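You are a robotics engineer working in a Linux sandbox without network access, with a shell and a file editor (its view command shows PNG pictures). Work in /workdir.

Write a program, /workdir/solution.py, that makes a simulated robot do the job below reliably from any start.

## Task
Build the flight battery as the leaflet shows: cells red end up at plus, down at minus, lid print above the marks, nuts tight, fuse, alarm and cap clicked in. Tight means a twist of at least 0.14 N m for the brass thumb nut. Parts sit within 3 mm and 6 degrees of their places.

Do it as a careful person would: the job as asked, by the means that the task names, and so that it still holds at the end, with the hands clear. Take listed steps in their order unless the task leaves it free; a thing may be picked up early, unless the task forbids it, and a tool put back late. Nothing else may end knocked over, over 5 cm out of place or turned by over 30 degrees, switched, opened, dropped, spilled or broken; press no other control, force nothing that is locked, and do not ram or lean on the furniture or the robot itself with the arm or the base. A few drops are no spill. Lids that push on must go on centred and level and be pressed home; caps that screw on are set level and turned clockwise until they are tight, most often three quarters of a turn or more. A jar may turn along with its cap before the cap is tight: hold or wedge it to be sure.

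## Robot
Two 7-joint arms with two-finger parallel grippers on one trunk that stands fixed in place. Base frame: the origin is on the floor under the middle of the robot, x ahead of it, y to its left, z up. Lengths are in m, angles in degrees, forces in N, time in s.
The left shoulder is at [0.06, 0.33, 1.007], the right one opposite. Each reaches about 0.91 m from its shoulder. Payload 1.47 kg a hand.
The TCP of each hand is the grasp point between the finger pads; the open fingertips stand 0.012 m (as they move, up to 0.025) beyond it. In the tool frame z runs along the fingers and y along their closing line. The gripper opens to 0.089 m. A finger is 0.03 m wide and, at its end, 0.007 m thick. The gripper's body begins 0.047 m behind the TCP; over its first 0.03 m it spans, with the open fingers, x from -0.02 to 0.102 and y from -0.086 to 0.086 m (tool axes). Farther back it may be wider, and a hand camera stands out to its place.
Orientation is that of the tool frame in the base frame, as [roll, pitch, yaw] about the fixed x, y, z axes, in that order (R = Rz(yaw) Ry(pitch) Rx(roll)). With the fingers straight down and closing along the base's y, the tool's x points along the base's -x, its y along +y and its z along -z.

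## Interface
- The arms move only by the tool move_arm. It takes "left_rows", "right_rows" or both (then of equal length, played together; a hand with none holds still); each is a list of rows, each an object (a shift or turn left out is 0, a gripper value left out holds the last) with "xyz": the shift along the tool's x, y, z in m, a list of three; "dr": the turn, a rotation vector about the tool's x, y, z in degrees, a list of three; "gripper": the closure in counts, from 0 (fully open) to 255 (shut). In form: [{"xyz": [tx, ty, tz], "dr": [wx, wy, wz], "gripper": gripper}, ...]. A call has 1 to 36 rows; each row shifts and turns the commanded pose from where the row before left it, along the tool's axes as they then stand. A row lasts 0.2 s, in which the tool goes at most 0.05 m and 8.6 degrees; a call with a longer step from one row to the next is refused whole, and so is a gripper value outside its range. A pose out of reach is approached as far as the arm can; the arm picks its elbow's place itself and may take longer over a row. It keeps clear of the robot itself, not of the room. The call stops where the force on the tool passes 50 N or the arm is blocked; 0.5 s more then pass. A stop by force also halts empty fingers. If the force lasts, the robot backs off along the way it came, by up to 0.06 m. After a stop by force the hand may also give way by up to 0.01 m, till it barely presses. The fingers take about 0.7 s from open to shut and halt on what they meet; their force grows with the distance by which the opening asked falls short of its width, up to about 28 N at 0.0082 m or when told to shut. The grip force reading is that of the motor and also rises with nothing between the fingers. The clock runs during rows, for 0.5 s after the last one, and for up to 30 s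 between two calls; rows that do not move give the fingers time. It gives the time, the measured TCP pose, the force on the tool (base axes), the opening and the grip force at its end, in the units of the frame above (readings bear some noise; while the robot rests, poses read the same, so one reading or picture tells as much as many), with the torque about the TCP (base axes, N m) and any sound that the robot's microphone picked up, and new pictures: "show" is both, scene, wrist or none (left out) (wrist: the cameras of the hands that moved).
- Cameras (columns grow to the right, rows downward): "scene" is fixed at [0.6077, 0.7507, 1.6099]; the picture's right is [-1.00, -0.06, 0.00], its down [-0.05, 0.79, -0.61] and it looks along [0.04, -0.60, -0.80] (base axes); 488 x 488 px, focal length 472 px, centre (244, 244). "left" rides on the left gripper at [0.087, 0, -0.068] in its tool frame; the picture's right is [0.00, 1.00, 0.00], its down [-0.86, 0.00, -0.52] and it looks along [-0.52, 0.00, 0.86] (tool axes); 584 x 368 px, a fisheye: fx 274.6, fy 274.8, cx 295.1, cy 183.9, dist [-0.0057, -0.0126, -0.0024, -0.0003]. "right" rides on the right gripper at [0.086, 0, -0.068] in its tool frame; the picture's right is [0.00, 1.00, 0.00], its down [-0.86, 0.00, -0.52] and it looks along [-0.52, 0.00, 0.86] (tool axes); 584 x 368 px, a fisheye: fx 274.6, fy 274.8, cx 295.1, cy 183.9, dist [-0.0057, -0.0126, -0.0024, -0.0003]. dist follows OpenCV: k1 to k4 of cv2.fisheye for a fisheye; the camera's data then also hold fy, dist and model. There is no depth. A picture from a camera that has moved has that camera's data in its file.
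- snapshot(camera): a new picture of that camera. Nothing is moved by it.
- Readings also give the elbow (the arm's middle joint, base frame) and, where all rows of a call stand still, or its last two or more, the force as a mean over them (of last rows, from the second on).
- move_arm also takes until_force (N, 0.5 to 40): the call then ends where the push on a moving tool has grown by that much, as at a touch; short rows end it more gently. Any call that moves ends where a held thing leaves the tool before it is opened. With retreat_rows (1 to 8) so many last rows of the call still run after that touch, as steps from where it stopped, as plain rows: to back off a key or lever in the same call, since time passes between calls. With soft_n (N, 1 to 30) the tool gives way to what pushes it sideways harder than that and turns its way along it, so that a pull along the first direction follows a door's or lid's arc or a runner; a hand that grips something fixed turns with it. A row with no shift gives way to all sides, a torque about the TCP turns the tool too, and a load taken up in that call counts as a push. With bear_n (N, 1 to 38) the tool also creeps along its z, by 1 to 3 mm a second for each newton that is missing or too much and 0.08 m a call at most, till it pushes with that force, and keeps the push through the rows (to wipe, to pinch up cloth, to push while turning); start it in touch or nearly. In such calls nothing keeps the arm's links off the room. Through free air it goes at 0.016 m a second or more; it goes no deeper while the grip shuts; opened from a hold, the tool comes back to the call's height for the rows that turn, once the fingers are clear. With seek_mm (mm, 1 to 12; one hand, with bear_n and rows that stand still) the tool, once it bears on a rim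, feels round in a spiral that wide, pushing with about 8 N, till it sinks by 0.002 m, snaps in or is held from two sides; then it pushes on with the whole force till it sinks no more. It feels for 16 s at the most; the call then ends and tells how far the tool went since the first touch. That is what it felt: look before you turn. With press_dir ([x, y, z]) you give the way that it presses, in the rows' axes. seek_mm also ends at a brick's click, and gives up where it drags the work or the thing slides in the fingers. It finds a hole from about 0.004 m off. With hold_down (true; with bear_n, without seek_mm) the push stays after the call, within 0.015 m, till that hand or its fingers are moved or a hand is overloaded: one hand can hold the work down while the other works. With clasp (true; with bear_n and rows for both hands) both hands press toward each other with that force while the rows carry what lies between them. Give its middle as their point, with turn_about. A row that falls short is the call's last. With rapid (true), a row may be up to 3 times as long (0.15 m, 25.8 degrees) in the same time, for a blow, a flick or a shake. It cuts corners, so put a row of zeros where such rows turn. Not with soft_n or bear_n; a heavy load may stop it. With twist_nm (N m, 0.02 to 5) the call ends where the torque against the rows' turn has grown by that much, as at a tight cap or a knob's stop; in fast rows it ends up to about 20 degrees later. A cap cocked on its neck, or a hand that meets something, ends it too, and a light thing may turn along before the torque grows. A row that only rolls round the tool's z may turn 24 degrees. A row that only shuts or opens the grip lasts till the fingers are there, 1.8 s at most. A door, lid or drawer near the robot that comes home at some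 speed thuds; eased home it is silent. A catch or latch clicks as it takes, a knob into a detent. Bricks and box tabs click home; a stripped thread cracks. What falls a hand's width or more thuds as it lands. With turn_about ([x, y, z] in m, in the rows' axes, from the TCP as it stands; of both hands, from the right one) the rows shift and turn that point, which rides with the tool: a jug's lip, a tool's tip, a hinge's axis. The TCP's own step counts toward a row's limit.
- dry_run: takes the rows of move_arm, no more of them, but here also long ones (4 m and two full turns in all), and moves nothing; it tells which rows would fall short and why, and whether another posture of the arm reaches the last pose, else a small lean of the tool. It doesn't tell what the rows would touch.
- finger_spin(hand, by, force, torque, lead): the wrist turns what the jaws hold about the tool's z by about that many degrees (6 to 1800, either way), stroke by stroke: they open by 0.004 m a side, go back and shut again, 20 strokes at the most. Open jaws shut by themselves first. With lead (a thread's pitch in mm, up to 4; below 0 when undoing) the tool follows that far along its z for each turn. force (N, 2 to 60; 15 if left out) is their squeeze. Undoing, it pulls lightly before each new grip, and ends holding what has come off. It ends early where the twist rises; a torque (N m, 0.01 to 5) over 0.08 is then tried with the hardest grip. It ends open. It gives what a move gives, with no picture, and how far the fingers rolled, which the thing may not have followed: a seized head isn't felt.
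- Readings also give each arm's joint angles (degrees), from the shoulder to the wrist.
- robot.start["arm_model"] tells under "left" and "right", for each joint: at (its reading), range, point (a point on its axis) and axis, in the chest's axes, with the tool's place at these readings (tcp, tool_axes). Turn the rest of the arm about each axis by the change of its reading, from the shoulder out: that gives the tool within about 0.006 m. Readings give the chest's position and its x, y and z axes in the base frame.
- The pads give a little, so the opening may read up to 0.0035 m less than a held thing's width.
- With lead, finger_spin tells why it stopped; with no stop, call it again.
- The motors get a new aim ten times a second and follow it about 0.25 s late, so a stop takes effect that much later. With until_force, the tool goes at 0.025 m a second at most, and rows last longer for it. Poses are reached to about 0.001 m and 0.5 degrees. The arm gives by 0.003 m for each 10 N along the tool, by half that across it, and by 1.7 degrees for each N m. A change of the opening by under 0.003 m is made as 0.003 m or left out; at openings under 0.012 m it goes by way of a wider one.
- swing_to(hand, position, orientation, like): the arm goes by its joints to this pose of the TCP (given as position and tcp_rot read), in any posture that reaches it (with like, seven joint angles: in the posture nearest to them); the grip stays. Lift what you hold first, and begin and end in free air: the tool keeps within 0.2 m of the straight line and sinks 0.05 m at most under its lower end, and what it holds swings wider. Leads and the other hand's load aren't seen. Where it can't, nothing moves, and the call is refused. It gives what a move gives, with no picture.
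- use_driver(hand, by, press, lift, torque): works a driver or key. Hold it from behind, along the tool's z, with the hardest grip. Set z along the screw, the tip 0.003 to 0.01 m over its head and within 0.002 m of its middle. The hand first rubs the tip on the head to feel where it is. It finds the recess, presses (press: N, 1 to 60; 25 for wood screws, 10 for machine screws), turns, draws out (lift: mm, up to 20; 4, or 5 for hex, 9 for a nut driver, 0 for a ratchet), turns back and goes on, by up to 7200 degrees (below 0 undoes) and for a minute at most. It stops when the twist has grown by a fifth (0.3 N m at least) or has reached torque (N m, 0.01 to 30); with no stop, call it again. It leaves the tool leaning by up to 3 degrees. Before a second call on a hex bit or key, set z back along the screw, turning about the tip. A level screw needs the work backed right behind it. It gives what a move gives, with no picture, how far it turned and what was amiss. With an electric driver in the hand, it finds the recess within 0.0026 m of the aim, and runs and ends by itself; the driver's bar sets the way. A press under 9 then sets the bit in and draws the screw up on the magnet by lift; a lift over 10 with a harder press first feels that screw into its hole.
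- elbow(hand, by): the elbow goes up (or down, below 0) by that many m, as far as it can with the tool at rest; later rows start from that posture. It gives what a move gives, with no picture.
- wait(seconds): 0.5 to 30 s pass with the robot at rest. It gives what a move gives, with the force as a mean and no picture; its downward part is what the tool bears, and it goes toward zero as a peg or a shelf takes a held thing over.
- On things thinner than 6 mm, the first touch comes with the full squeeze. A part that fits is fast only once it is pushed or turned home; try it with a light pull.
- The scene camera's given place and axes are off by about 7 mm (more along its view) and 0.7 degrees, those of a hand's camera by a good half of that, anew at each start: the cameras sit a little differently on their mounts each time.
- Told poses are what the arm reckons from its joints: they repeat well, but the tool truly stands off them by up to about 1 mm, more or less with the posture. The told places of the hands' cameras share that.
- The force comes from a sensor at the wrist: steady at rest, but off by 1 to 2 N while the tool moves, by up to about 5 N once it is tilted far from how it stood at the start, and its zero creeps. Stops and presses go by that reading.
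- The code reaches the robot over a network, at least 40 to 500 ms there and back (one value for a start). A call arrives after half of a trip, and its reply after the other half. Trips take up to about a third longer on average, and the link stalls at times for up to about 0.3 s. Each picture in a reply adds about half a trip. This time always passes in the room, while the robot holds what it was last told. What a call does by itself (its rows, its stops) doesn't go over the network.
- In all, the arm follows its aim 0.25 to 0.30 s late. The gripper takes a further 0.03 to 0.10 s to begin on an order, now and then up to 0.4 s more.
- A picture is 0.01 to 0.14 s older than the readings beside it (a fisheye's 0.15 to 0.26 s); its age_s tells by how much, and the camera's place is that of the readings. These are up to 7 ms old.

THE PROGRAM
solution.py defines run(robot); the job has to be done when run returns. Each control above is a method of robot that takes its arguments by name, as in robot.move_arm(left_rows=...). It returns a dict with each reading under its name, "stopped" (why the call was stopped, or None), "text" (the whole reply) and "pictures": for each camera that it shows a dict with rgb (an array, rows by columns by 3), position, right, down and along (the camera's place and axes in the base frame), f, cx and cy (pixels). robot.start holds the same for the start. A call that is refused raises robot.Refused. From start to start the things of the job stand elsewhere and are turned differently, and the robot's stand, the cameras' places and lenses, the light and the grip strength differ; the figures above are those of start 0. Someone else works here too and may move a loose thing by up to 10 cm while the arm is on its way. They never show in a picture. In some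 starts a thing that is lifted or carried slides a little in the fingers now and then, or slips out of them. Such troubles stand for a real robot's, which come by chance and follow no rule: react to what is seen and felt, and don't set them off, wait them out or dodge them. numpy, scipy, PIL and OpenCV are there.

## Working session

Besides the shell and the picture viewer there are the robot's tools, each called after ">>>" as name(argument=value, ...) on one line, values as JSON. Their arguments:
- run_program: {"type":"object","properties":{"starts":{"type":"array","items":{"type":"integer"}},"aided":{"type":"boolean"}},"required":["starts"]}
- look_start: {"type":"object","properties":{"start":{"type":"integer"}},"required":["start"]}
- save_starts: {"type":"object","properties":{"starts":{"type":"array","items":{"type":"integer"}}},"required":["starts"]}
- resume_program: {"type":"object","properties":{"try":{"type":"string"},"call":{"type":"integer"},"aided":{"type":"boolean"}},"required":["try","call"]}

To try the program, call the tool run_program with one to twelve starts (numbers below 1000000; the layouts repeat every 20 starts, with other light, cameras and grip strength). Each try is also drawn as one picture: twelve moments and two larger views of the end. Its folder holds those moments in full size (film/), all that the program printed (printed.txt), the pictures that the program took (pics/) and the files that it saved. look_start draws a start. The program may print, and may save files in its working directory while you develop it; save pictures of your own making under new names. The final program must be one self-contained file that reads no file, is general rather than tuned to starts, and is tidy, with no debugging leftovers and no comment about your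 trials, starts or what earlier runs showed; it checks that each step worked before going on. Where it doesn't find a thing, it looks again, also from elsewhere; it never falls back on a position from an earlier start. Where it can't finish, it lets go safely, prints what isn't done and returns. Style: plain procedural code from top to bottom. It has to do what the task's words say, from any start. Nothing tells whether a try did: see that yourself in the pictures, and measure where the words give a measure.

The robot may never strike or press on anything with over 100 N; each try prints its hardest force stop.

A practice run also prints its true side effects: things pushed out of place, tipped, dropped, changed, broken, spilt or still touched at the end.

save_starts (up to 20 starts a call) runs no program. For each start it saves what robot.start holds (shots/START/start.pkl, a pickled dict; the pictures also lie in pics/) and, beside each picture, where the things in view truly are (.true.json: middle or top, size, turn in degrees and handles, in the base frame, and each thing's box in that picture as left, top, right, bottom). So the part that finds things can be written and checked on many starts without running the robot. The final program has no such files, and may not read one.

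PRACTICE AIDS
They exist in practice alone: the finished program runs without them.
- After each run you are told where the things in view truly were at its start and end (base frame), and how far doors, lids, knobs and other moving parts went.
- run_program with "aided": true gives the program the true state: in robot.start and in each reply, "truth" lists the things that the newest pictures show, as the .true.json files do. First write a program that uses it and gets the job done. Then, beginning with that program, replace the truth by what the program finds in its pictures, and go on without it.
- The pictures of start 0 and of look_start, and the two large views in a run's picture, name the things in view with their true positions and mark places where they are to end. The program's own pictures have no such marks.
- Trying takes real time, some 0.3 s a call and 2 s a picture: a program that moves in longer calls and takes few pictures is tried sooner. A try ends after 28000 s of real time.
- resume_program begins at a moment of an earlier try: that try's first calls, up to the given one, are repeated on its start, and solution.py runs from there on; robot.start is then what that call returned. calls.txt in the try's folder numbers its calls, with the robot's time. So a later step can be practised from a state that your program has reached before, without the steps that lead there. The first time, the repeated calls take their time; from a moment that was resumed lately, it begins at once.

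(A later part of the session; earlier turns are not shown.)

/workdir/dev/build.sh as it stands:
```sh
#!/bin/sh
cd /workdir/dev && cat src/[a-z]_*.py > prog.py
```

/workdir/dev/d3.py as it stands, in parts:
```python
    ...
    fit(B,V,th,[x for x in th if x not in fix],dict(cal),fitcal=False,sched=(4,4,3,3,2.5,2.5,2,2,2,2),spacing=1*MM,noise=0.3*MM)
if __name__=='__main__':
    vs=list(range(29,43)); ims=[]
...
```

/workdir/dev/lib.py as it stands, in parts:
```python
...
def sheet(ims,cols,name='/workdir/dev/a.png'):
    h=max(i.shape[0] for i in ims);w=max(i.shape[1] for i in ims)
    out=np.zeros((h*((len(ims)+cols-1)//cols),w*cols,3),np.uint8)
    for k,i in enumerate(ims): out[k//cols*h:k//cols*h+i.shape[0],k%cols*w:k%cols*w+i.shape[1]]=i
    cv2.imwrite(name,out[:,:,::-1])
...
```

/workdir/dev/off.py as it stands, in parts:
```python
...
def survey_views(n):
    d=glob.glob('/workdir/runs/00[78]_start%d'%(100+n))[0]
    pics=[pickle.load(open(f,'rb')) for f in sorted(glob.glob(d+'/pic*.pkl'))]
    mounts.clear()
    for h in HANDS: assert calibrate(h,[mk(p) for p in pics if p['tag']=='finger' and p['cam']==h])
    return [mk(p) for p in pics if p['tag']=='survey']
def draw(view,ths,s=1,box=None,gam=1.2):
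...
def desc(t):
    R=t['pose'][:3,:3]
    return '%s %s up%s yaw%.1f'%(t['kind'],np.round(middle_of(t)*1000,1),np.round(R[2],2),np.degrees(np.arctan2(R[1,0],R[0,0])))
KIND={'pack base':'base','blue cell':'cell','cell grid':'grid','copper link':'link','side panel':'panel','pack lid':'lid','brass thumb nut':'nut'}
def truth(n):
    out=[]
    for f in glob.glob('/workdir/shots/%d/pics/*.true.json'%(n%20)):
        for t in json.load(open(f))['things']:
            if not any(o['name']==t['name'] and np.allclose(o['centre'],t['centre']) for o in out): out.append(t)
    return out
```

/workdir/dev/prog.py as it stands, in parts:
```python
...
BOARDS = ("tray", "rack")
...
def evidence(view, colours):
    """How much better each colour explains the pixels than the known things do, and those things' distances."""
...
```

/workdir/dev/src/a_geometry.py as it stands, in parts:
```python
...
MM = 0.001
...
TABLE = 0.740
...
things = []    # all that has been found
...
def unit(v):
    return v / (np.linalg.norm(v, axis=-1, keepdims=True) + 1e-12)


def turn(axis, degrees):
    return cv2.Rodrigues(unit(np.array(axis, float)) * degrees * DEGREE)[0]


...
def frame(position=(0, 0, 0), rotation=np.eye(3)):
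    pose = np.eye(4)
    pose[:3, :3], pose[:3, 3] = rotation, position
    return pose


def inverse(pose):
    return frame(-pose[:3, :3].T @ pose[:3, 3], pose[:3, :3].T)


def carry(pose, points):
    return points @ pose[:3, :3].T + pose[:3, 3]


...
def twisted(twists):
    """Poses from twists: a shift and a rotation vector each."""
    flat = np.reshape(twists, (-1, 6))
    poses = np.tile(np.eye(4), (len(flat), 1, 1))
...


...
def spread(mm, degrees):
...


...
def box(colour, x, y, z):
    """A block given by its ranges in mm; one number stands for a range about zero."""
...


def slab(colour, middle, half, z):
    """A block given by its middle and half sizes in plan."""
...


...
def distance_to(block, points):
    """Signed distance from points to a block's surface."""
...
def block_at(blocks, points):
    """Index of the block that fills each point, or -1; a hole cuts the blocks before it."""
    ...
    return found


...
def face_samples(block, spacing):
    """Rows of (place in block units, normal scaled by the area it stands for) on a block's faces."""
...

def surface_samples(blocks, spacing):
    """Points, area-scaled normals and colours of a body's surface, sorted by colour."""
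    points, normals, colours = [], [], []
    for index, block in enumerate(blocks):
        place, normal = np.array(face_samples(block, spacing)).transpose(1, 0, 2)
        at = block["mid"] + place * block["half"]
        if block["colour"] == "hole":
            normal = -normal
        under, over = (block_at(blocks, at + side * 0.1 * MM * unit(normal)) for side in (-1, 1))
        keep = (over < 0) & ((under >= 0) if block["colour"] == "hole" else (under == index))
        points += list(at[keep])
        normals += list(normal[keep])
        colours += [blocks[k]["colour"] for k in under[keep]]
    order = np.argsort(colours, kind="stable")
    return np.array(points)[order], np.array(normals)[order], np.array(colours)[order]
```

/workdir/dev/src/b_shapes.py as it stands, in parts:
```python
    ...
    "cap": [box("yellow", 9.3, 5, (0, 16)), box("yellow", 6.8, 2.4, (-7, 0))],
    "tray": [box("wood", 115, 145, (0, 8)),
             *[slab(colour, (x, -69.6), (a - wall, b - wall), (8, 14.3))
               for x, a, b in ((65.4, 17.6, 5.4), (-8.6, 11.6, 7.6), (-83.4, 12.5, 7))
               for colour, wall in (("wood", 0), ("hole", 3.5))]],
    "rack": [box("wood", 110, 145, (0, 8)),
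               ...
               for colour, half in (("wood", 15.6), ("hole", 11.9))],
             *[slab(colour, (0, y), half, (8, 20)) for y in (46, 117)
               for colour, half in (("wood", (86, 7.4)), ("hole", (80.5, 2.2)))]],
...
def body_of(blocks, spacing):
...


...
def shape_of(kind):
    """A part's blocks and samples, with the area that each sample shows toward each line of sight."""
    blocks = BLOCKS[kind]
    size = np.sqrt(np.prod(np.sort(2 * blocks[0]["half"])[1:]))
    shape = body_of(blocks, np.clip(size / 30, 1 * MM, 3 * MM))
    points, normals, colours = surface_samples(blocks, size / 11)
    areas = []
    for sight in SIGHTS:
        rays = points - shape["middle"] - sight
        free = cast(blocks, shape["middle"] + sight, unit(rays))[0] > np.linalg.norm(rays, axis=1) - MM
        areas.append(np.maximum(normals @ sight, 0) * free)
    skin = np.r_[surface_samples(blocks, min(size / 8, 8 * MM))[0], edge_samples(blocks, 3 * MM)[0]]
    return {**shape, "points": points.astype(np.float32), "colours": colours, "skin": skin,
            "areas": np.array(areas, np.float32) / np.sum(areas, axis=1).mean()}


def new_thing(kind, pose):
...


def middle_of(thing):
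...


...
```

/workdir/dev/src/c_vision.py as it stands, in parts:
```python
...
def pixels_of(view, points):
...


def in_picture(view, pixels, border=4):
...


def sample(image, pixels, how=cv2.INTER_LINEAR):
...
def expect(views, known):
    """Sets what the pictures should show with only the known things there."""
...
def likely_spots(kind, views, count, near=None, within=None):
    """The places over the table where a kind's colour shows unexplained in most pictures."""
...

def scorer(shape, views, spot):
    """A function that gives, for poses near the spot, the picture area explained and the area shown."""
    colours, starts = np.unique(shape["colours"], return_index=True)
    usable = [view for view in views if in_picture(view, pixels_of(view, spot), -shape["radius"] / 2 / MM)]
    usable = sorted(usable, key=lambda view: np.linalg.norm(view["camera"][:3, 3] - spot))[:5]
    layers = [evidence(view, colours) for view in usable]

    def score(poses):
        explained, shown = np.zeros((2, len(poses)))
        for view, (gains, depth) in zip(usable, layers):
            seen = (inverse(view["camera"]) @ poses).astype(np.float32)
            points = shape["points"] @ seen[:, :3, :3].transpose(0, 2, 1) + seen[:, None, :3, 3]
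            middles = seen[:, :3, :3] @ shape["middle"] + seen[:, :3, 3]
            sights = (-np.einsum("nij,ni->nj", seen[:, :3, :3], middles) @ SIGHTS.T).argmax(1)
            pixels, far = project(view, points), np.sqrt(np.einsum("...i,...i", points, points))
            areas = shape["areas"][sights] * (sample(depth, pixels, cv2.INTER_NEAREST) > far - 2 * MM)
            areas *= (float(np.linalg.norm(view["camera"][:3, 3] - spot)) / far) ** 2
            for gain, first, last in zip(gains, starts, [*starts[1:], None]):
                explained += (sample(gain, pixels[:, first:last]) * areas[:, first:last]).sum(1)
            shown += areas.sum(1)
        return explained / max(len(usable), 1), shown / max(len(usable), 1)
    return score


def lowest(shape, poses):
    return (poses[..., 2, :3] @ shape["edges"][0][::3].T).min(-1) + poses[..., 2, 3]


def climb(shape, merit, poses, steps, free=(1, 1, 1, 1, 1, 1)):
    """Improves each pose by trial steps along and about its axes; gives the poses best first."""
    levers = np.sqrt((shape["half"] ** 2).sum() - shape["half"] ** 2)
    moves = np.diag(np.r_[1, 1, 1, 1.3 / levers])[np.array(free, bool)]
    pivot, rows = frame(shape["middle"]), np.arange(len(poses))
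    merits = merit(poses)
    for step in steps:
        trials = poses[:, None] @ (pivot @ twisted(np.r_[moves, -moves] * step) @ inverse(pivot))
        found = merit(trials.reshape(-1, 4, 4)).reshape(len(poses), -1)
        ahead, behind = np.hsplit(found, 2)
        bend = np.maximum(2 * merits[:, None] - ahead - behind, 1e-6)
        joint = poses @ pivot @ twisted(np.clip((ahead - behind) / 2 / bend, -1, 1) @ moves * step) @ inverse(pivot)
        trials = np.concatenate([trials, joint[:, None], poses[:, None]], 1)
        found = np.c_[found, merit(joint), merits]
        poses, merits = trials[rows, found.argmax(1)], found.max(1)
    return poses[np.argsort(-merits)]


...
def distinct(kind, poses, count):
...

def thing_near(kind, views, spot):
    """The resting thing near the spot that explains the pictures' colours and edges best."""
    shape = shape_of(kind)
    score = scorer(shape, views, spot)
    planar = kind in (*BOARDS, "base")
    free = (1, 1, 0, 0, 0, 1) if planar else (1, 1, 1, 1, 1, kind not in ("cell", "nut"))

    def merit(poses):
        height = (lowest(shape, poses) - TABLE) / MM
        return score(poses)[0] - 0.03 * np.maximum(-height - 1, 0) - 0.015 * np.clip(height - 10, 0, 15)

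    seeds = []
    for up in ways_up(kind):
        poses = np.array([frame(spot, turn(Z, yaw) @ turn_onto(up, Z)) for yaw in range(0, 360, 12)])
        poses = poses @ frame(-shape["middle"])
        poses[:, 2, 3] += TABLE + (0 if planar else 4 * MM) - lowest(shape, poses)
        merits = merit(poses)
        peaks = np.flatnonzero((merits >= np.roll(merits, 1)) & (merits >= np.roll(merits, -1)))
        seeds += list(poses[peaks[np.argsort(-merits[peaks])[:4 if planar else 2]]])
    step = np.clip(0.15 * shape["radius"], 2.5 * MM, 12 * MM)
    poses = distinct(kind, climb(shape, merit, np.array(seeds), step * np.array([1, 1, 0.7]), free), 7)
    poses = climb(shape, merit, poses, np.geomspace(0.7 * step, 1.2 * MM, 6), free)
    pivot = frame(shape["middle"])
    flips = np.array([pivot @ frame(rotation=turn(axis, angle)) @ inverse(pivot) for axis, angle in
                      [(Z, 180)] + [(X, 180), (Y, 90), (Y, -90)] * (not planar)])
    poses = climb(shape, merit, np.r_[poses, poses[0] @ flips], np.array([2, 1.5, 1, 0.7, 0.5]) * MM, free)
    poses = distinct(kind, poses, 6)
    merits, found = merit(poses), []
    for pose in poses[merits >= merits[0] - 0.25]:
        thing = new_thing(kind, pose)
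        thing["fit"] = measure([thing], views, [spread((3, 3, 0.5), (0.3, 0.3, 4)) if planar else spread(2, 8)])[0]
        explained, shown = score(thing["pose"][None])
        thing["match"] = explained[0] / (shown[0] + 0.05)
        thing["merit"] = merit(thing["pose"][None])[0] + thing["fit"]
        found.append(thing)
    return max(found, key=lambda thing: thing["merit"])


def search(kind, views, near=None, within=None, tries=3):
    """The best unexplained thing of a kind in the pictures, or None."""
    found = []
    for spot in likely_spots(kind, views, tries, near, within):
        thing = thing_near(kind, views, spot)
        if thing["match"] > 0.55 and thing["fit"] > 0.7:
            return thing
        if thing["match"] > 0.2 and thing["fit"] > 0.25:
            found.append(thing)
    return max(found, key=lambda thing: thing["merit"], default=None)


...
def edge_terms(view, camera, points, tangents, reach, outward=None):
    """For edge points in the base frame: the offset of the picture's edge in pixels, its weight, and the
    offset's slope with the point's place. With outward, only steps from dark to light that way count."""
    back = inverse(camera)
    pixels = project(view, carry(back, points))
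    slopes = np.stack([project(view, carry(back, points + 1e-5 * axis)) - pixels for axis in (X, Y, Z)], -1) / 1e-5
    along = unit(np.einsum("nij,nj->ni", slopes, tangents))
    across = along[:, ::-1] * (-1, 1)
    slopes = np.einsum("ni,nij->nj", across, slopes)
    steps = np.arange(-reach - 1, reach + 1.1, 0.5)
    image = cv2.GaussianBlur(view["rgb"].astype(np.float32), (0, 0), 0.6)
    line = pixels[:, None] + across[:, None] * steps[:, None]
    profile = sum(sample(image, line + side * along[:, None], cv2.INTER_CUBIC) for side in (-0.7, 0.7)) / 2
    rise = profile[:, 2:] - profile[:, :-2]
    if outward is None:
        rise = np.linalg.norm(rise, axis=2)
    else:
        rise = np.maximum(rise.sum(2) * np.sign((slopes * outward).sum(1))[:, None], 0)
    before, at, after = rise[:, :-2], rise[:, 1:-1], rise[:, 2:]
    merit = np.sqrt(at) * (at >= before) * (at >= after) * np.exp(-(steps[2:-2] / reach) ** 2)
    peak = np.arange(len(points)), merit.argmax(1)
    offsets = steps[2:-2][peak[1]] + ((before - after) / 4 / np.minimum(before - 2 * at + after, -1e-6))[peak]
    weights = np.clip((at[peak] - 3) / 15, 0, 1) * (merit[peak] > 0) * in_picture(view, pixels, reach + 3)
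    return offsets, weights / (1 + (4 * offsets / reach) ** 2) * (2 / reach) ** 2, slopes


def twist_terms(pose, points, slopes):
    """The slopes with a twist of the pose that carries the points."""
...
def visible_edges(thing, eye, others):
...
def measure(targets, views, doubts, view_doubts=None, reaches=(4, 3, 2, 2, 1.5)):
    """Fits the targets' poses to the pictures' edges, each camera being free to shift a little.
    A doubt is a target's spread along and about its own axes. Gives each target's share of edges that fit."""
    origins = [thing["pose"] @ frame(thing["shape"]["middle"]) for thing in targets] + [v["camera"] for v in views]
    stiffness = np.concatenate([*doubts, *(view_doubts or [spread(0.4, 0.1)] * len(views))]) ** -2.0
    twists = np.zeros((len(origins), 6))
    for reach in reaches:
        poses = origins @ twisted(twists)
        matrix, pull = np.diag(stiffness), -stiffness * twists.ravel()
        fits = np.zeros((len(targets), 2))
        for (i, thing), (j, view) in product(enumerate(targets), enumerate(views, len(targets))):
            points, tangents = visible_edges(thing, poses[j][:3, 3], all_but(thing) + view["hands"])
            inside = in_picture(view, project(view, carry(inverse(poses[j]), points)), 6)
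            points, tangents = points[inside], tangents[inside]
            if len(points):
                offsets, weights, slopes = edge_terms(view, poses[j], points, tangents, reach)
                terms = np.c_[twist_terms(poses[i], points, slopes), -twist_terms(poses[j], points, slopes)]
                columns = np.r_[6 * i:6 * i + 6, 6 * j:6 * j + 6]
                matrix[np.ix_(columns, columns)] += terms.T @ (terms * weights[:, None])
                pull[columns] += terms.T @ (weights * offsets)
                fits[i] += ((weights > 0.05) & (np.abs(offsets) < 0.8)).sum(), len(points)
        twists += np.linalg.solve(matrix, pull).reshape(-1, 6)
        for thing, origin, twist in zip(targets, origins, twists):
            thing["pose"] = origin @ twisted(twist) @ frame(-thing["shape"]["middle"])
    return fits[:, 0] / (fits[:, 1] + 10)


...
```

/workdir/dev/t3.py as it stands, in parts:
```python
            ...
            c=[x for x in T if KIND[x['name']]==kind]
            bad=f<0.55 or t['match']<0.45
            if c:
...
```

View /workdir/dev/a.png

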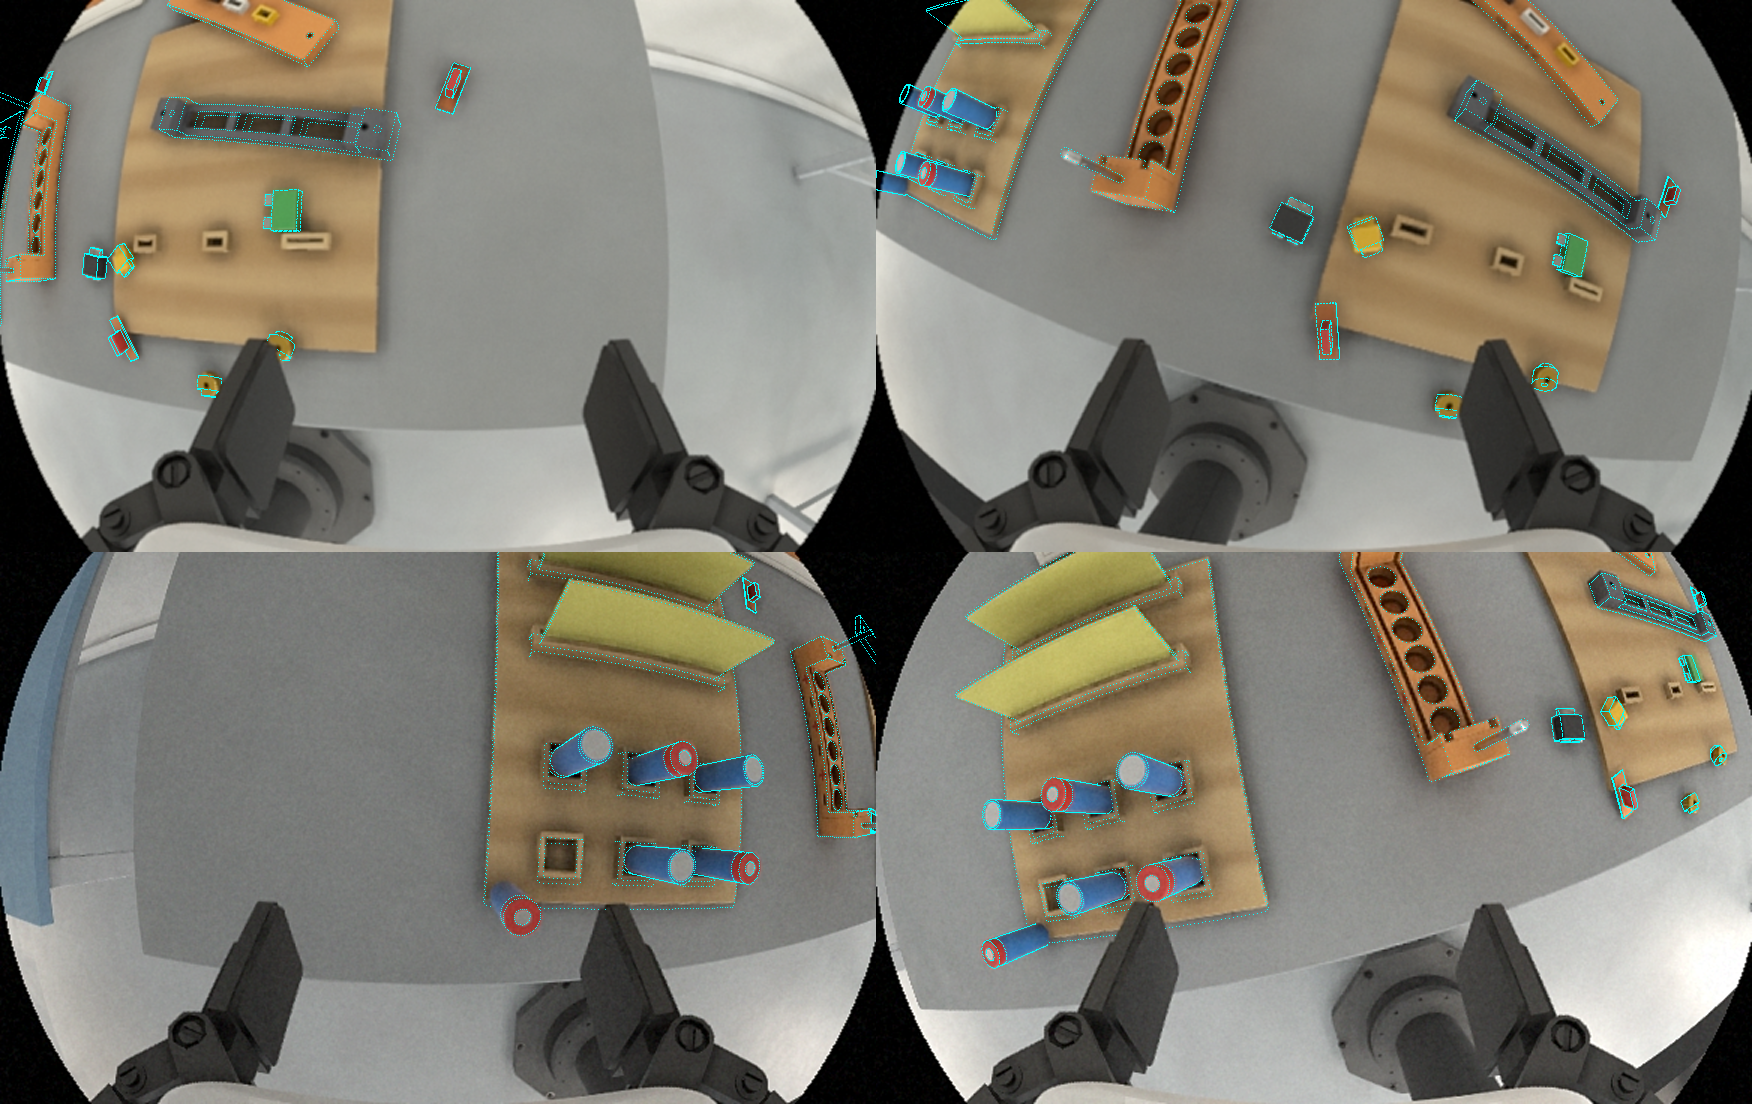

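```bash
cd /workdir/dev && python - <<'E'
s=open('src/c_vision.py').read()
a=s.index('def lowest'); b=s.index('def climb')
s=s[:a]+'''def height_of(shape, poses):
    """How far each pose holds a body above the table and the boards; below 0 where it sinks in."""
    points = shape["edges"][0][::3] @ poses[..., :3, :3].swapaxes(-1, -2) + poses[..., None, :3, 3]
    heights = points[..., 2] - TABLE
    for board in things:
        if board["kind"] in BOARDS and board["shape"] is not shape:
            plate = distance_to(board["shape"]["blocks"][0], carry(inverse(board["pose"]), points))
            heights = np.minimum(heights, plate)
    return heights.min(-1)


'''+s[b:]
s=s.replace('''        height = (lowest(shape, poses) - TABLE) / MM
        return score(poses)[0] - 0.03 * np.maximum(-height - 1, 0) - 0.015 * np.clip(height - 10, 0, 15)
''','''        height = 0 if planar else height_of(shape, poses) / MM
        return score(poses)[0] - 0.03 * np.maximum(-height - 1, 0) - 0.015 * np.clip(height - 2, 0, 12)
''')
s=s.replace('''        poses[:, 2, 3] += TABLE + (0 if planar else 4 * MM) - lowest(shape, poses)
''','''        poses[:, 2, 3] += TABLE + (0 if planar else 4 * MM) - carry(poses[0], shape["edges"][0])[:, 2].min()
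''')
a=s.index('    merits, found = merit(poses), []'); b=s.index('def search')
s=s[:a]+'''    merits, found = merit(poses), []
    doubt = spread((8, 8, 0.3), (0.2, 0.2, 4)) if planar else spread(3, 8)
    reaches = (12, 9, 6, 4, 3, 2) if shape["radius"] > 0.06 else (4, 3, 2, 1.5)
    for pose in poses[merits >= merits[0] - 0.25]:
        thing = new_thing(kind, pose)
        (good, count), = measure([thing], views, [doubt], reaches=reaches)
        explained, shown = score(thing["pose"][None])
        found.append({**thing, "match": explained[0] / (shown[0] + 0.05), "fit": good / (count + 10), "edges": count})
    most = max(thing["edges"] for thing in found) + 10
    for thing in found:
        upright = thing["pose"][2, 2] > 0.96
        thing["merit"] = merit(thing["pose"][None])[0] + (1.5 * thing["fit"] - 0.5) * thing["edges"] / most + 0.1 * upright
    return max(found, key=lambda thing: thing["merit"])


'''+s[b:]
s=s.replace('''    return fits[:, 0] / (fits[:, 1] + 10)''','''    return fits''').replace("Gives each target's share of edges that fit.","Gives how many edges fit, of how many.")
s=s.replace('''def scorer(shape, views, spot):''','''def views_of(views, spot, radius):
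    """The nearest few pictures that show a place."""
    usable = [view for view in views if in_picture(view, pixels_of(view, spot), -radius / 2 / MM)]
    return sorted(usable, key=lambda view: np.linalg.norm(view["camera"][:3, 3] - spot))[:4]


def scorer(shape, usable, spot):''').replace('''    usable = [view for view in views if in_picture(view, pixels_of(view, spot), -shape["radius"] / 2 / MM)]
    usable = sorted(usable, key=lambda view: np.linalg.norm(view["camera"][:3, 3] - spot))[:5]
''','').replace('''    score = scorer(shape, views, spot)
''','''    views = views_of(views, spot, shape["radius"])
    score = scorer(shape, views, spot)
''')
s=s.replace('''    image = cv2.GaussianBlur(view["rgb"].astype(np.float32), (0, 0), 0.6)
    line = pixels[:, None] + across[:, None] * steps[:, None]
''','''    corner = np.clip(pixels.min(0) - reach - 8, 0, np.array(view["rgb"].shape[1::-1]) - 8).astype(int)
    right, bottom = np.maximum(pixels.max(0) + reach + 8, corner + 8).astype(int)
    image = cv2.GaussianBlur(view["rgb"][corner[1]:bottom, corner[0]:right].astype(np.float32), (0, 0), 0.6)
    line = pixels[:, None] - corner + across[:, None] * steps[:, None]
''')
open('src/c_vision.py','w').write(s)
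s=open('src/a_geometry.py').read()
a=s.index('def surface_samples')
s=s[:a]+'''def surface_samples(blocks, spacing):
    """Points, area-scaled normals and colours of a body's outer faces, sorted by colour."""
    points, normals, colours = [], [], []
    for index, block in sorted(enumerate(blocks), key=lambda item: item[1]["colour"]):
        place, normal = np.array(face_samples(block, spacing)).transpose(1, 0, 2)
        at = block["mid"] + place * block["half"]
        under, over = (block_at(blocks, at + side * 0.1 * MM * unit(normal)) for side in (-1, 1))
        keep = (over < 0) & (under == index)
        points += list(at[keep])
        normals += list(normal[keep])
        colours += [block["colour"]] * keep.sum()
    return np.array(points), np.array(normals), np.array(colours)


'''
open('src/a_geometry.py','w').write(s)
E
./build.sh; cat > dims.py <<'E'
from off import *
def fitdims(build,th,free,insts,reaches=(6,5,4,3,2,2,2),spacing=2*MM,doubt=spread((8,8,2),(1,1,4))):
    """insts: list of dict(pose,views,others)"""
    th0=dict(th)
    for R in reaches:
        bl=build(th); sh=body_of(bl,spacing); N=6*len(insts)+len(free); H=np.zeros((N,N)); g=np.zeros(N); res=[]
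        mid=np.array([x['mid'] for x in bl]);half=np.array([x['half'] for x in bl]); B=[build({**th,f:th[f]+0.01}) for f in free]
        for i,I in enumerate(insts):
            t={'shape':sh,'pose':I['pose'],'kind':'x'}; idx=np.r_[6*i:6*i+6,6*len(insts):N]
            for v in I['views']:
                pts,tg=visible_edges(t,v['camera'][:3,3],I['others']+v['hands']); ok=in_picture(v,pixels_of(v,pts),8); pts,tg=pts[ok],tg[ok]
                if len(pts)<5: continue
                off,w,sl=edge_terms(v,v['camera'],pts,tg,R); L=carry(inverse(I['pose']),pts)
                q=np.array([np.sort(abs(abs(L-x['mid'])-x['half']),axis=1)[:,1]*(not x['round'])+abs(distance_to(x,L)) for x in bl]); ow=q.argmin(0); u=(L-mid[ow])/half[ow]
                K=np.array([(((np.array([x['mid'] for x in b2])[ow]+u*np.array([x['half'] for x in b2])[ow]-L)/0.01)@I['pose'][:3,:3].T*sl).sum(1) for b2 in B]).T
                A=np.c_[twist_terms(I['pose'],pts,sl),K]; H[np.ix_(idx,idx)]+=A.T@(A*w[:,None]); g[idx]+=A.T@(w*off); res.append(off[w>0])
            H[6*i:6*i+6,6*i:6*i+6]+=np.diag(doubt**-2)
        H[6*len(insts):,6*len(insts):]+=np.eye(len(free))*0.5
        dx=np.linalg.solve(H,g)
        for i,I in enumerate(insts): I['pose']=I['pose']@twisted(dx[6*i:6*i+6])
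        for k,f in enumerate(free): th[f]+=dx[6*len(insts)+k]
    print('res',np.median(abs(np.concatenate(res))).round(2),' '.join('%s=%.2f'%(f,th[f]) for f in free)); return sh
if __name__=='__main__':
    I={'tray':[],'rack':[]}
    for n in (0,3,4,7,10,13):
        V=survey_views(n); things.clear(); expect(V,[])
        for kind,side in (('tray',-1),('rack',1)):
            t=search(kind,V,np.array([0.7,0.35*side]),0.33,tries=1); print(desc(t),t['fit'])
            I[kind].append(dict(pose=t['pose'],views=views_of(V,middle_of(t),0.1),others=[new_thing(KIND[x['name']],frame(x['centre'],turn(Z,x['yaw']))@frame(-shape_of(KIND[x['name']])['middle'])) for x in truth(n)]))
    rack=lambda t:[box("wood",t['a'],t['b'],(0,8)),*[slab(c,m,(h,h),(8,t['h'])) for m in product((-t['px'],0,t['px']),(t['y1'],t['y2'])) for c,h in (("wood",t['o']),("hole",t['i']))],*[slab(c,(0,y),h,(8,t['h2'])) for y in (t['y3'],t['y4']) for c,h in (("wood",(t['pa'],t['pb'])),("hole",(80.5,2.2)))]]
    th=dict(a=110,b=145,h=18,px=60,y1=-110,y2=-45,o=15.6,i=11.9,h2=20,y3=46,y4=117,pa=86,pb=7.4); s1=fitdims(rack,th,list(th),I['rack'],reaches=(8,6,6,5,4,3,2,2,2))
    tray=lambda t:[box("wood",t['a'],t['b'],(0,8)),*[slab(c,(t['x%d'%k],t['y']),(t['a%d'%k]-w,t['b%d'%k]-w),(8,t['h'])) for k in range(3) for c,w in (("wood",0),("hole",t['w']))]]
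    th=dict(a=115,b=145,y=-69.6,h=14.3,w=3.5,x0=65.4,a0=17.6,b0=5.4,x1=-8.6,a1=11.6,b1=7.6,x2=-83.4,a2=12.5,b2=7); s2=fitdims(tray,th,list(th),I['tray'],reaches=(8,6,6,5,4,3,2,2,2))
    ims=[]
    for k,s in (('rack',s1),('tray',s2)):
        for J in I[k][:3]: t={'shape':s,'pose':J['pose'],'kind':k}; ims.append(draw(J['views'][0],[t],1.5,(middle_of(t),170)))
    lib.sheet(ims,3)
E
python dims.py
```

```text
tray [ 631.7 -299.1  747.2] up[-0.  0.  1.] yaw-92.1 0.2724603640634175
rack [668.  260.7 749.6] up[0. 0. 1.] yaw-95.5 0.6658536585365854Traceback (most recent call last):
  File "/workdir/dev/dims.py", line 28, in <module>
    t=search(kind,V,np.array([0.7,0.35*side]),0.33,tries=1); print(desc(t),t['fit'])
                                                                   ~~~~^^^
  File "/workdir/dev/off.py", line 30, in desc
    R=t['pose'][:3,:3]
      ~^^^^^^^^
TypeError: 'NoneType' object is not subscriptable
```

View /workdir/dev/a.png

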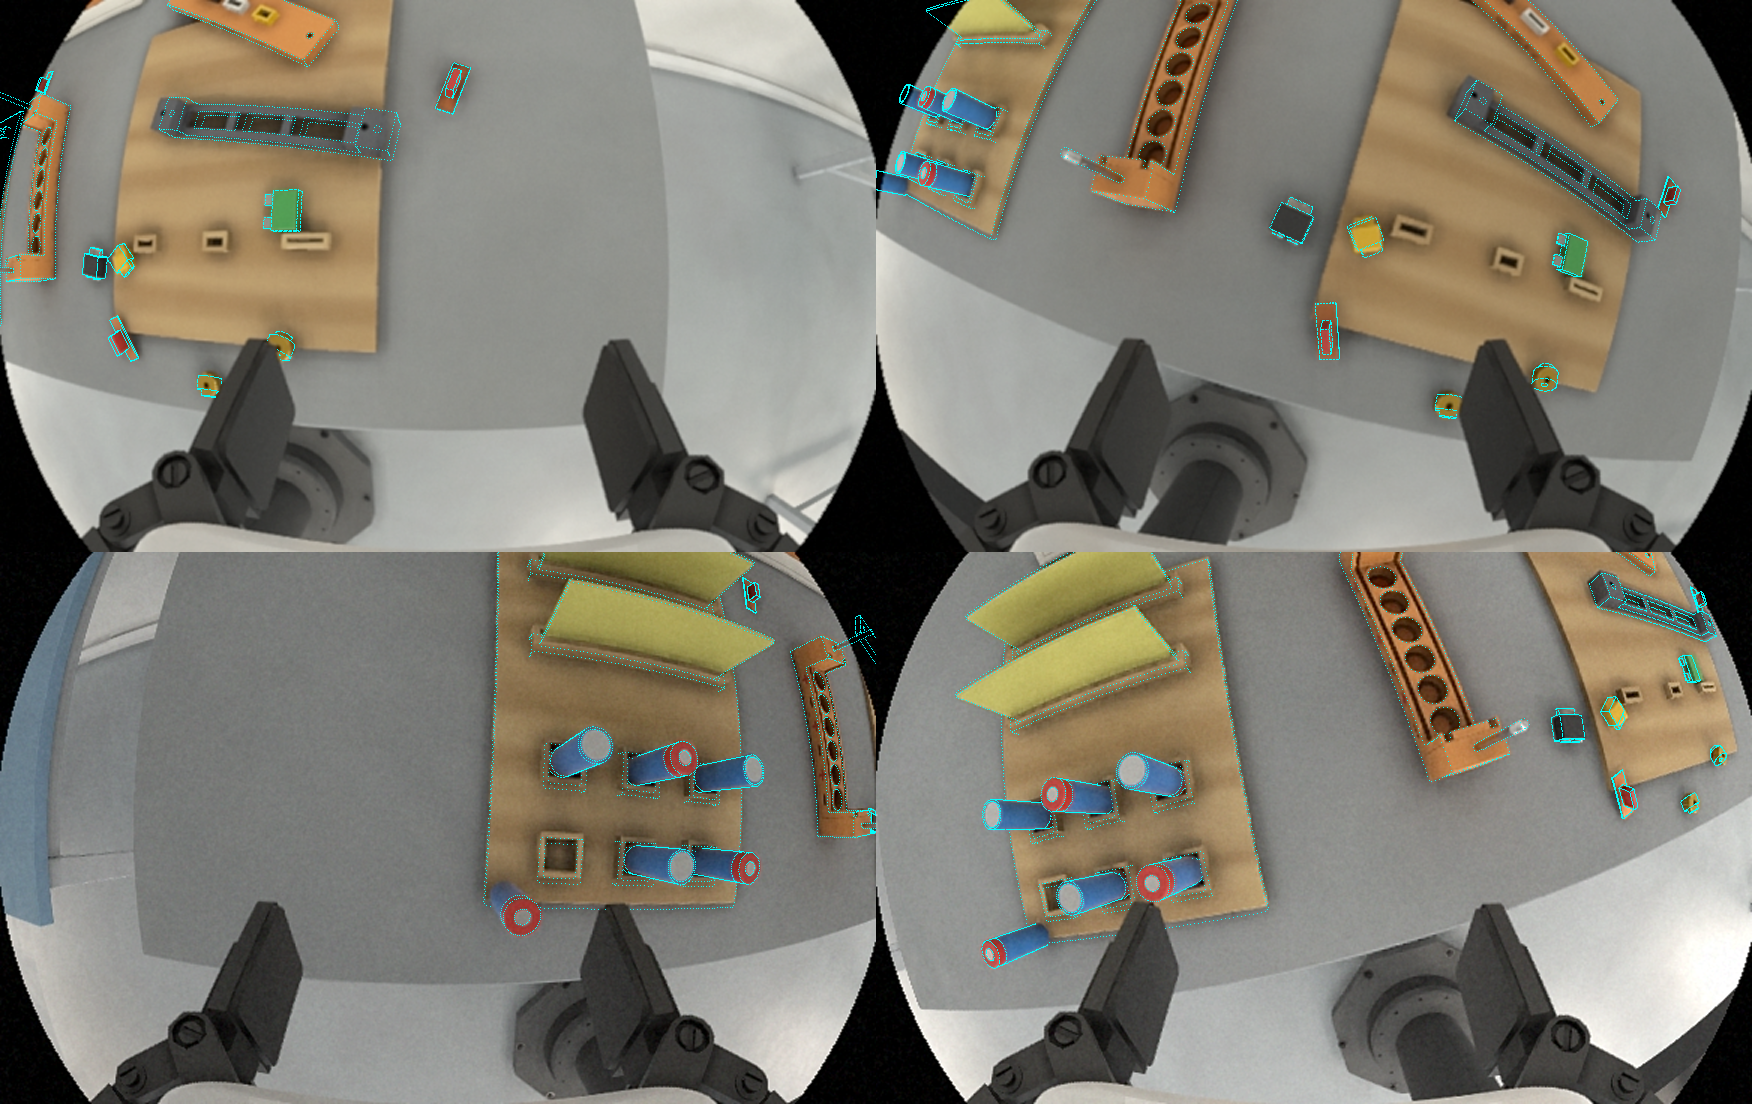

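```bash
cd /workdir/dev && cat > t5.py <<'E'
from off import *
ims=[]
for n in (0,3,4,7,10,13):
    V=survey_views(n); things.clear(); expect(V,[])
    spot=likely_spots('tray',V,1,np.array([0.7,-0.35]),0.33)[0]; t=thing_near('tray',V,spot); print(desc(t),round(t['fit'],2),round(t['match'],2))
    xs=np.arange(-.17,.17,0.0008); ys=np.arange(.19,-.19,-0.0008)
    pts=carry(t['pose'],np.dstack([*np.meshgrid(xs,ys),np.full((len(ys),len(xs)),0.008)]))
    im=np.median([np.where(in_picture(v,pixels_of(v,pts))[...,None],sample(v['rgb'],pixels_of(v,pts)),128) for v in (V[0],V[2],V[3])],0).astype(np.uint8)
    for x in (-.115,0,.115): im[::3,int((x+.17)/0.0008)]=(0,255,255)
    for y in (-.145,-.0696,.145): im[int((.19-y)/0.0008),::3]=(0,255,255)
    ims.append(im)
lib.sheet(ims,3)
E
python t5.py
```

```text
tray [ 631.7 -299.1  747.2] up[-0.  0.  1.] yaw-92.1 0.27 0.54
tray [ 710.  -352.5  747. ] up[-0.   -0.01  1.  ] yaw-174.5 0.25 0.54
tray [ 661.7 -249.1  747.1] up[ 0. -0.  1.] yaw80.9 0.2 0.59
tray [ 652.5 -220.8  747.3] up[-0. -0.  1.] yaw101.9 0.4 0.49
tray [ 633.5 -240.9  747.6] up[-0.01 -0.    1.  ] yaw-176.3 0.43 0.32
tray [ 713.7 -243.6  747.5] up[-0. -0.  1.] yaw-96.7 0.57 0.68
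```

View /workdir/dev/a.png

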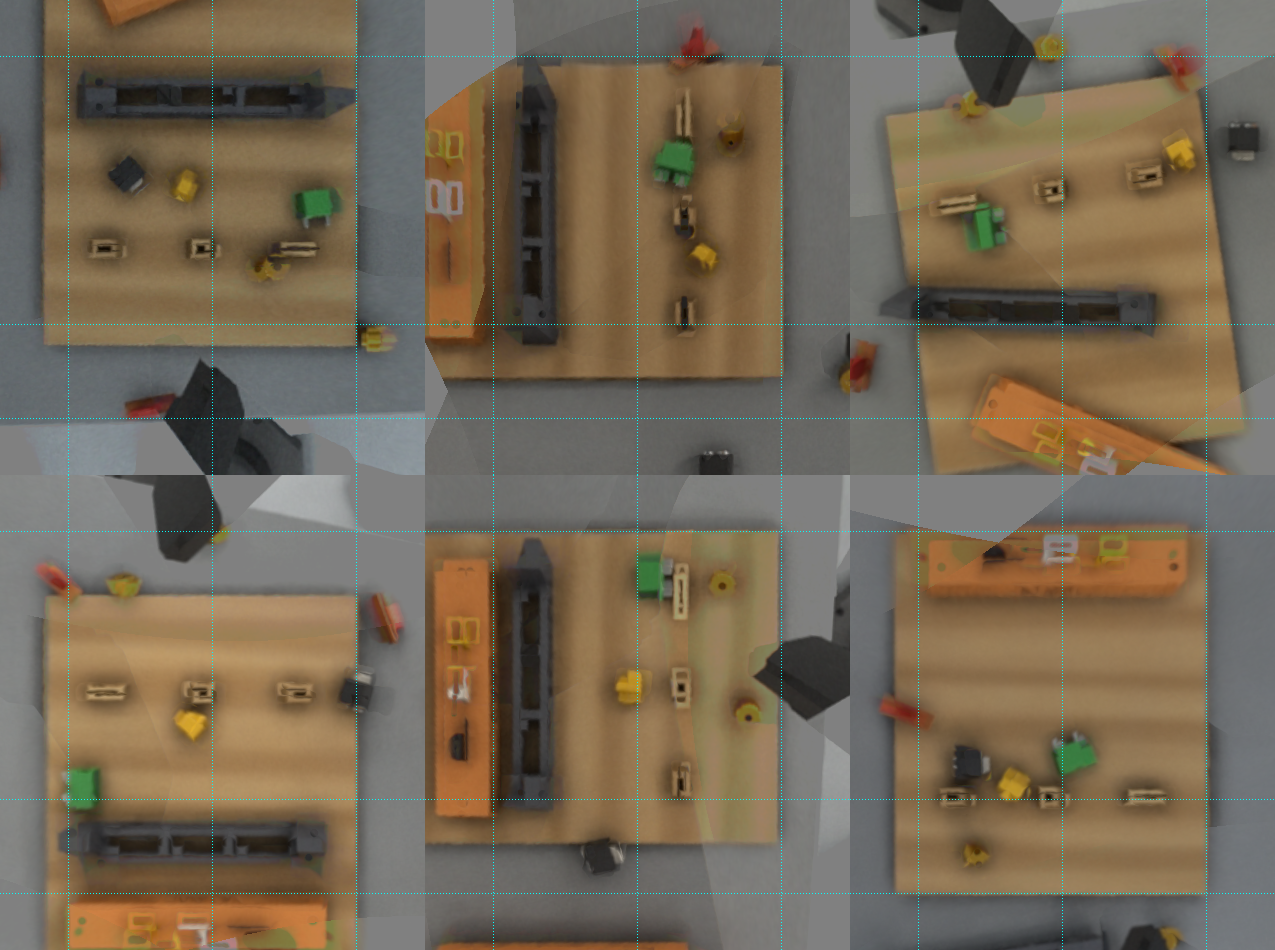

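```bash
cd /workdir/dev && sed -i 's/box("wood", 115, 145, (0, 8))/box("wood", 125, 147, (0, 8))/; s/(65.4, 17.6, 5.4), (-8.6, 11.6, 7.6), (-83.4, 12.5, 7)/(75, 17.6, 5.4), (0, 11.6, 7.6), (-75, 12.5, 7)/; s/surface_samples(blocks, size \/ 11)/surface_samples(blocks, min(size \/ 11, 12 * MM))/' src/b_shapes.py && sed -i 's/a=115,b=145,y=-69.6/a=125,b=147,y=-69.6/; s/x0=65.4/x0=75/; s/x1=-8.6/x1=0/; s/x2=-83.4/x2=-75/' dims.py && ./build.sh && python dims.py
```

```text
tray [ 683.7 -291.5  746.5] up[-0.  0.  1.] yaw-92.3 0.6147859922178989
rack [667.  260.7 749.4] up[0. 0. 1.] yaw-95.6 0.5944106925880923
tray [ 741.4 -363.3  746.3] up[ 0. -0.  1.] yaw-84.5 0.8195443645083933
rack [679.7 240.2 749.7] up[ 0. -0.  1.] yaw-90.1 0.6702226345083488
tray [ 690.6 -251.4  746.6] up[ 0. -0.  1.] yaw-91.0 0.7494356659142212
rack [687.4 272.1 750.1] up[ 0.01 -0.    1.  ] yaw-93.4 0.6713747645951036
tray [ 668.  -227.   746.4] up[0. 0. 1.] yaw101.8 0.4675040961223375
rack [742.4 328.7 749.7] up[0.   0.01 1.  ] yaw-95.9 0.6545705098759761
tray [ 666.  -259.6  746.5] up[-0. -0.  1.] yaw-86.4 0.8249275362318841
rack [725.  242.7 750. ] up[0. 0. 1.] yaw-73.8 0.5445754716981132
tray [ 715.6 -234.   746.8] up[-0. -0.  1.] yaw-96.7 0.7520564042303173
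rack [736.9 353.1 750.1] up[0.   0.01 1.  ] yaw-87.1 0.5563731307856634
res 0.36 a=109.94 b=145.13 h=17.88 px=59.92 y1=-109.88 y2=-44.86 o=11.80 i=11.64 h2=21.09 y3=46.54 y4=118.32 pa=86.65 pb=2.97
res 0.24 a=124.79 b=144.96 y=-67.89 h=16.68 w=4.19 x0=74.81 a0=17.57 b0=5.51 x1=-0.22 a1=11.34 b1=7.44 x2=-75.12 a2=13.33 b2=6.87
```

```bash
cd /workdir/dev && sed -i 's/box("wood", 125, 147, (0, 8))/box("wood", 125, 145, (0, 8))/; s/(x, -69.6), (a - wall, b - wall), (8, 14.3)/(x, -68), (a - wall, b - wall), (8, 16)/; s/(-75, 12.5, 7)/(-75, 13.3, 7)/; s/("hole", 3.5))/("hole", 4.1))/; s/for y in (46, 117)/for y in (46.5, 118)/' src/b_shapes.py && python - <<'E'
s=open('src/c_vision.py').read()
a=s.index('    pivot = frame(shape["middle"])\n    flips'); b=s.index('def search')
s=s[:a]+'''    flips = [flipped(shape, poses[0], axis, angle) for axis, angle in ((Z, 180), (X, 180), (Y, 90), (Y, -90))]
    poses = climb(shape, merit, np.r_[poses, flips[:1 if planar else 4]], np.array([2, 1.5, 1, 0.7, 0.5]) * MM, free)
    poses = distinct(kind, poses, 3 if planar else 6)
    doubt = spread((8, 8, 0.3), (0.2, 0.2, 4)) if planar else spread(3, 8)
    reaches = (12, 9, 6, 4, 3, 2) if shape["radius"] > 0.06 else (4, 3, 2, 1.5)

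    def sharpened(pose):
        thing = new_thing(kind, pose)
        (good, count), = measure([thing], views, [doubt], reaches=reaches)
        (explained,), (shown,) = score(thing["pose"][None])
        upright = thing["pose"][2, 2] > 0.96
        return {**thing, "match": explained / (shown + 0.05), "fit": good / (count + 10), "edges": count,
                "merit": merit(thing["pose"][None])[0] + 0.1 * upright}

    merits = merit(poses)
    found = [sharpened(pose) for pose in poses[merits >= merits[0] - 0.25]]
    if kind in (*BOARDS, "lid"):
        found += [sharpened(flipped(shape, thing["pose"], Z, 180)) for thing in found[:2]]
    most = max(thing["edges"] for thing in found) + 10
    for thing in found:
        thing["merit"] += (1.5 * thing["fit"] - 0.5) * thing["edges"] / most
    return max(found, key=lambda thing: thing["merit"])


'''+s[b:]
s=s.replace('''def thing_near(''','''def flipped(shape, pose, axis, degrees):
    return pose @ frame(shape["middle"], turn(axis, degrees)) @ frame(-shape["middle"])


def thing_near(''')
open('src/c_vision.py','w').write(s)
s=open('t3.py').read().replace("bad=f<0.55 or t['match']<0.45","bad=f<0.5 or t['match']<0.35 or (side and not -130<np.degrees(np.arctan2(t['pose'][1,0],t['pose'][0,0]))<-50)"); open('t3.py','w').write(s)
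E
./build.sh; python t3.py 'range(0,10)' > o1 2>&1 & python t3.py 'range(10,20)' > o2 2>&1; wait; cat o1 o2
```

```text
0 11s 
1 13s grid ERR[-2. 52.  1.] tilt0/0 m0.44 f0.44; nut ERR[-2.  0.  4.] tilt95/0 m0.43 f0.59
2 13s nut ERR[-0.  1.  4.] tilt134/0 m0.51 f0.58; nut ERR[-1. -0.  3.] tilt165/0 m0.36 f0.62
3 14s nut ERR[1. 0. 3.] tilt114/0 m0.36 f0.63
4 13s grid ERR[-3. -2.  0.] tilt29/0 m0.67 f0.35; nut ERR[2. 0. 5.] tilt118/0 m0.58 f0.59; alarm m0.27 f0.86
5 11s nut ERR[-2.  1.  3.] tilt91/0 m0.41 f0.60
6 12s cell ERR[ 1. -7.  2.] tilt12/0 m0.60 f0.82
7 11s tray m0.50 f0.48; nut ERR[-0.  3. -0.] tilt114/57 m0.49 f0.59; nut NONE
8 12s nut ERR[-0.  1.  2.] tilt86/0 m0.69 f0.58; nut ERR[1. 1. 1.] tilt55/0 m0.50 f0.67; alarm m0.28 f0.48
9 11s nut ERR[-1.  0.  5.] tilt117/0 m0.58 f0.67; nut ERR[-1. -0.  1.] tilt82/0 m0.50 f0.60
[[ 1.2   0.51  0.06 -1.07  0.06 -0.71  0.15  0.13 -0.   -0.81]
 [ 0.5   0.94 -0.66  1.24 -0.72  0.34  0.07  1.71  0.46 -0.05]
 [ 0.11 -0.81 -0.44 -0.45  1.05 -0.29 -0.11 -0.91 -0.41 -1.42]]
[[ 0.51 -1.46  0.13 -0.87  0.19  0.07 -0.25 -0.61  0.07 -1.39]
 [ 0.66 -0.13  0.39  0.08 -0.89 -0.17 -0.2   1.15 -0.47  0.69]
 [-0.19 -1.45 -0.22 -0.99  0.05 -0.66 -0.02 -0.91 -0.7  -1.27]]
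10 10s tray m0.48 f0.75; nut ERR[-2.  2.  0.] tilt17/0 m0.74 f0.72
11 11s nut ERR[-2.  2.  2.] tilt101/0 m0.61 f0.56
12 13s nut ERR[1. 1. 3.] tilt86/0 m0.56 f0.60
13 10s nut ERR[1. 4. 4.] tilt55/0 m0.34 f0.70
14 12s nut ERR[1. 1. 1.] tilt36/0 m0.36 f0.69; nut ERR[ 0. -0.  4.] tilt149/0 m0.41 f0.61
15 15s nut ERR[-1. -0.  3.] tilt88/0 m0.49 f0.57
16 12s nut ERR[-1.  1.  3.] tilt105/0 m0.55 f0.54; alarm m0.52 f0.40
17 14s 
18 12s nut m0.34 f0.73; nut ERR[1. 1. 0.] tilt91/0 m0.51 f0.60; alarm m0.34 f0.74
19 12s nut ERR[-2. -2.  1.] tilt166/0 m0.32 f0.61
[[-1.16 -0.27  0.1  -0.   -0.22 -1.55  0.55  0.61  0.62 -2.66]
 [-0.2   0.58 -0.13 -0.11  0.5   0.67  0.44  0.95 -0.7  -1.5 ]
 [-0.26 -0.23  0.83  0.12  0.09  0.27  0.29 -0.45 -0.54 -1.6 ]]
[[-1.17 -0.76  0.33  0.5  -0.21 -0.91  0.84  0.45  0.35 -1.66]
 [-0.74  0.63 -0.43 -0.37  0.51 -0.27 -0.22  0.39  0.13 -0.47]
 [-0.6  -0.05 -0.7  -0.22 -0.54 -0.34  0.26 -0.13  0.12 -1.54]]
```

```bash
cd /workdir/dev && cat > t5.py <<'E'
from off import *
import prog
ims=[]
for n in (7,10):
    V=survey_views(n); things.clear(); expect(V,[])
    t=search('tray',V,np.array([0.7,-0.35]),0.33,tries=1); vs=views_of(V,middle_of(t),.1)
    for p in (t['pose'],flipped(t['shape'],t['pose'],Z,180)):
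        u=new_thing('tray',p); print(measure([u],vs,[spread((8,8,.3),(.2,.2,4))],reaches=(12,9,6,4,3,2)),desc(u))
    ims.append(draw(vs[0],[u],1.2,(middle_of(u),170)))
for n in (2,9):
    V=survey_views(n); things.clear()
    for x in truth(n):
        if 'nut' in x['name']:
            t=new_thing('nut',frame(x['centre'])@frame(-shape_of('nut')['middle'])); expect(V,[]); vs=views_of(V,middle_of(t),.01)
            row=[]
            for v in vs[:2]:
                g=evidence(v,['brass'])[0][0]; row+=[draw(v,[t],5,(middle_of(t),20)),draw({**v,'rgb':np.dstack([(g*127+127).astype(np.uint8)]*3)},[t],5,(middle_of(t),20))]
            ims.append(np.vstack([np.hstack(row[:2]),np.hstack(row[2:] or row[:2])]))
lib.sheet(ims,3)
E
python t5.py
```

```text
[[ 861. 1849.]] tray [ 669.8 -226.4  746.4] up[0.01 0.01 1.  ] yaw101.8
[[ 718. 1672.]] tray [ 668.5 -226.8  746.4] up[-0.01 -0.01  1.  ] yaw-78.1
[[1461. 1955.]] tray [ 668.  -259.4  746.8] up[0. 0. 1.] yaw93.6
[[1642. 1729.]] tray [ 668.  -259.4  746.9] up[-0.   -0.01  1.  ] yaw-86.4
```

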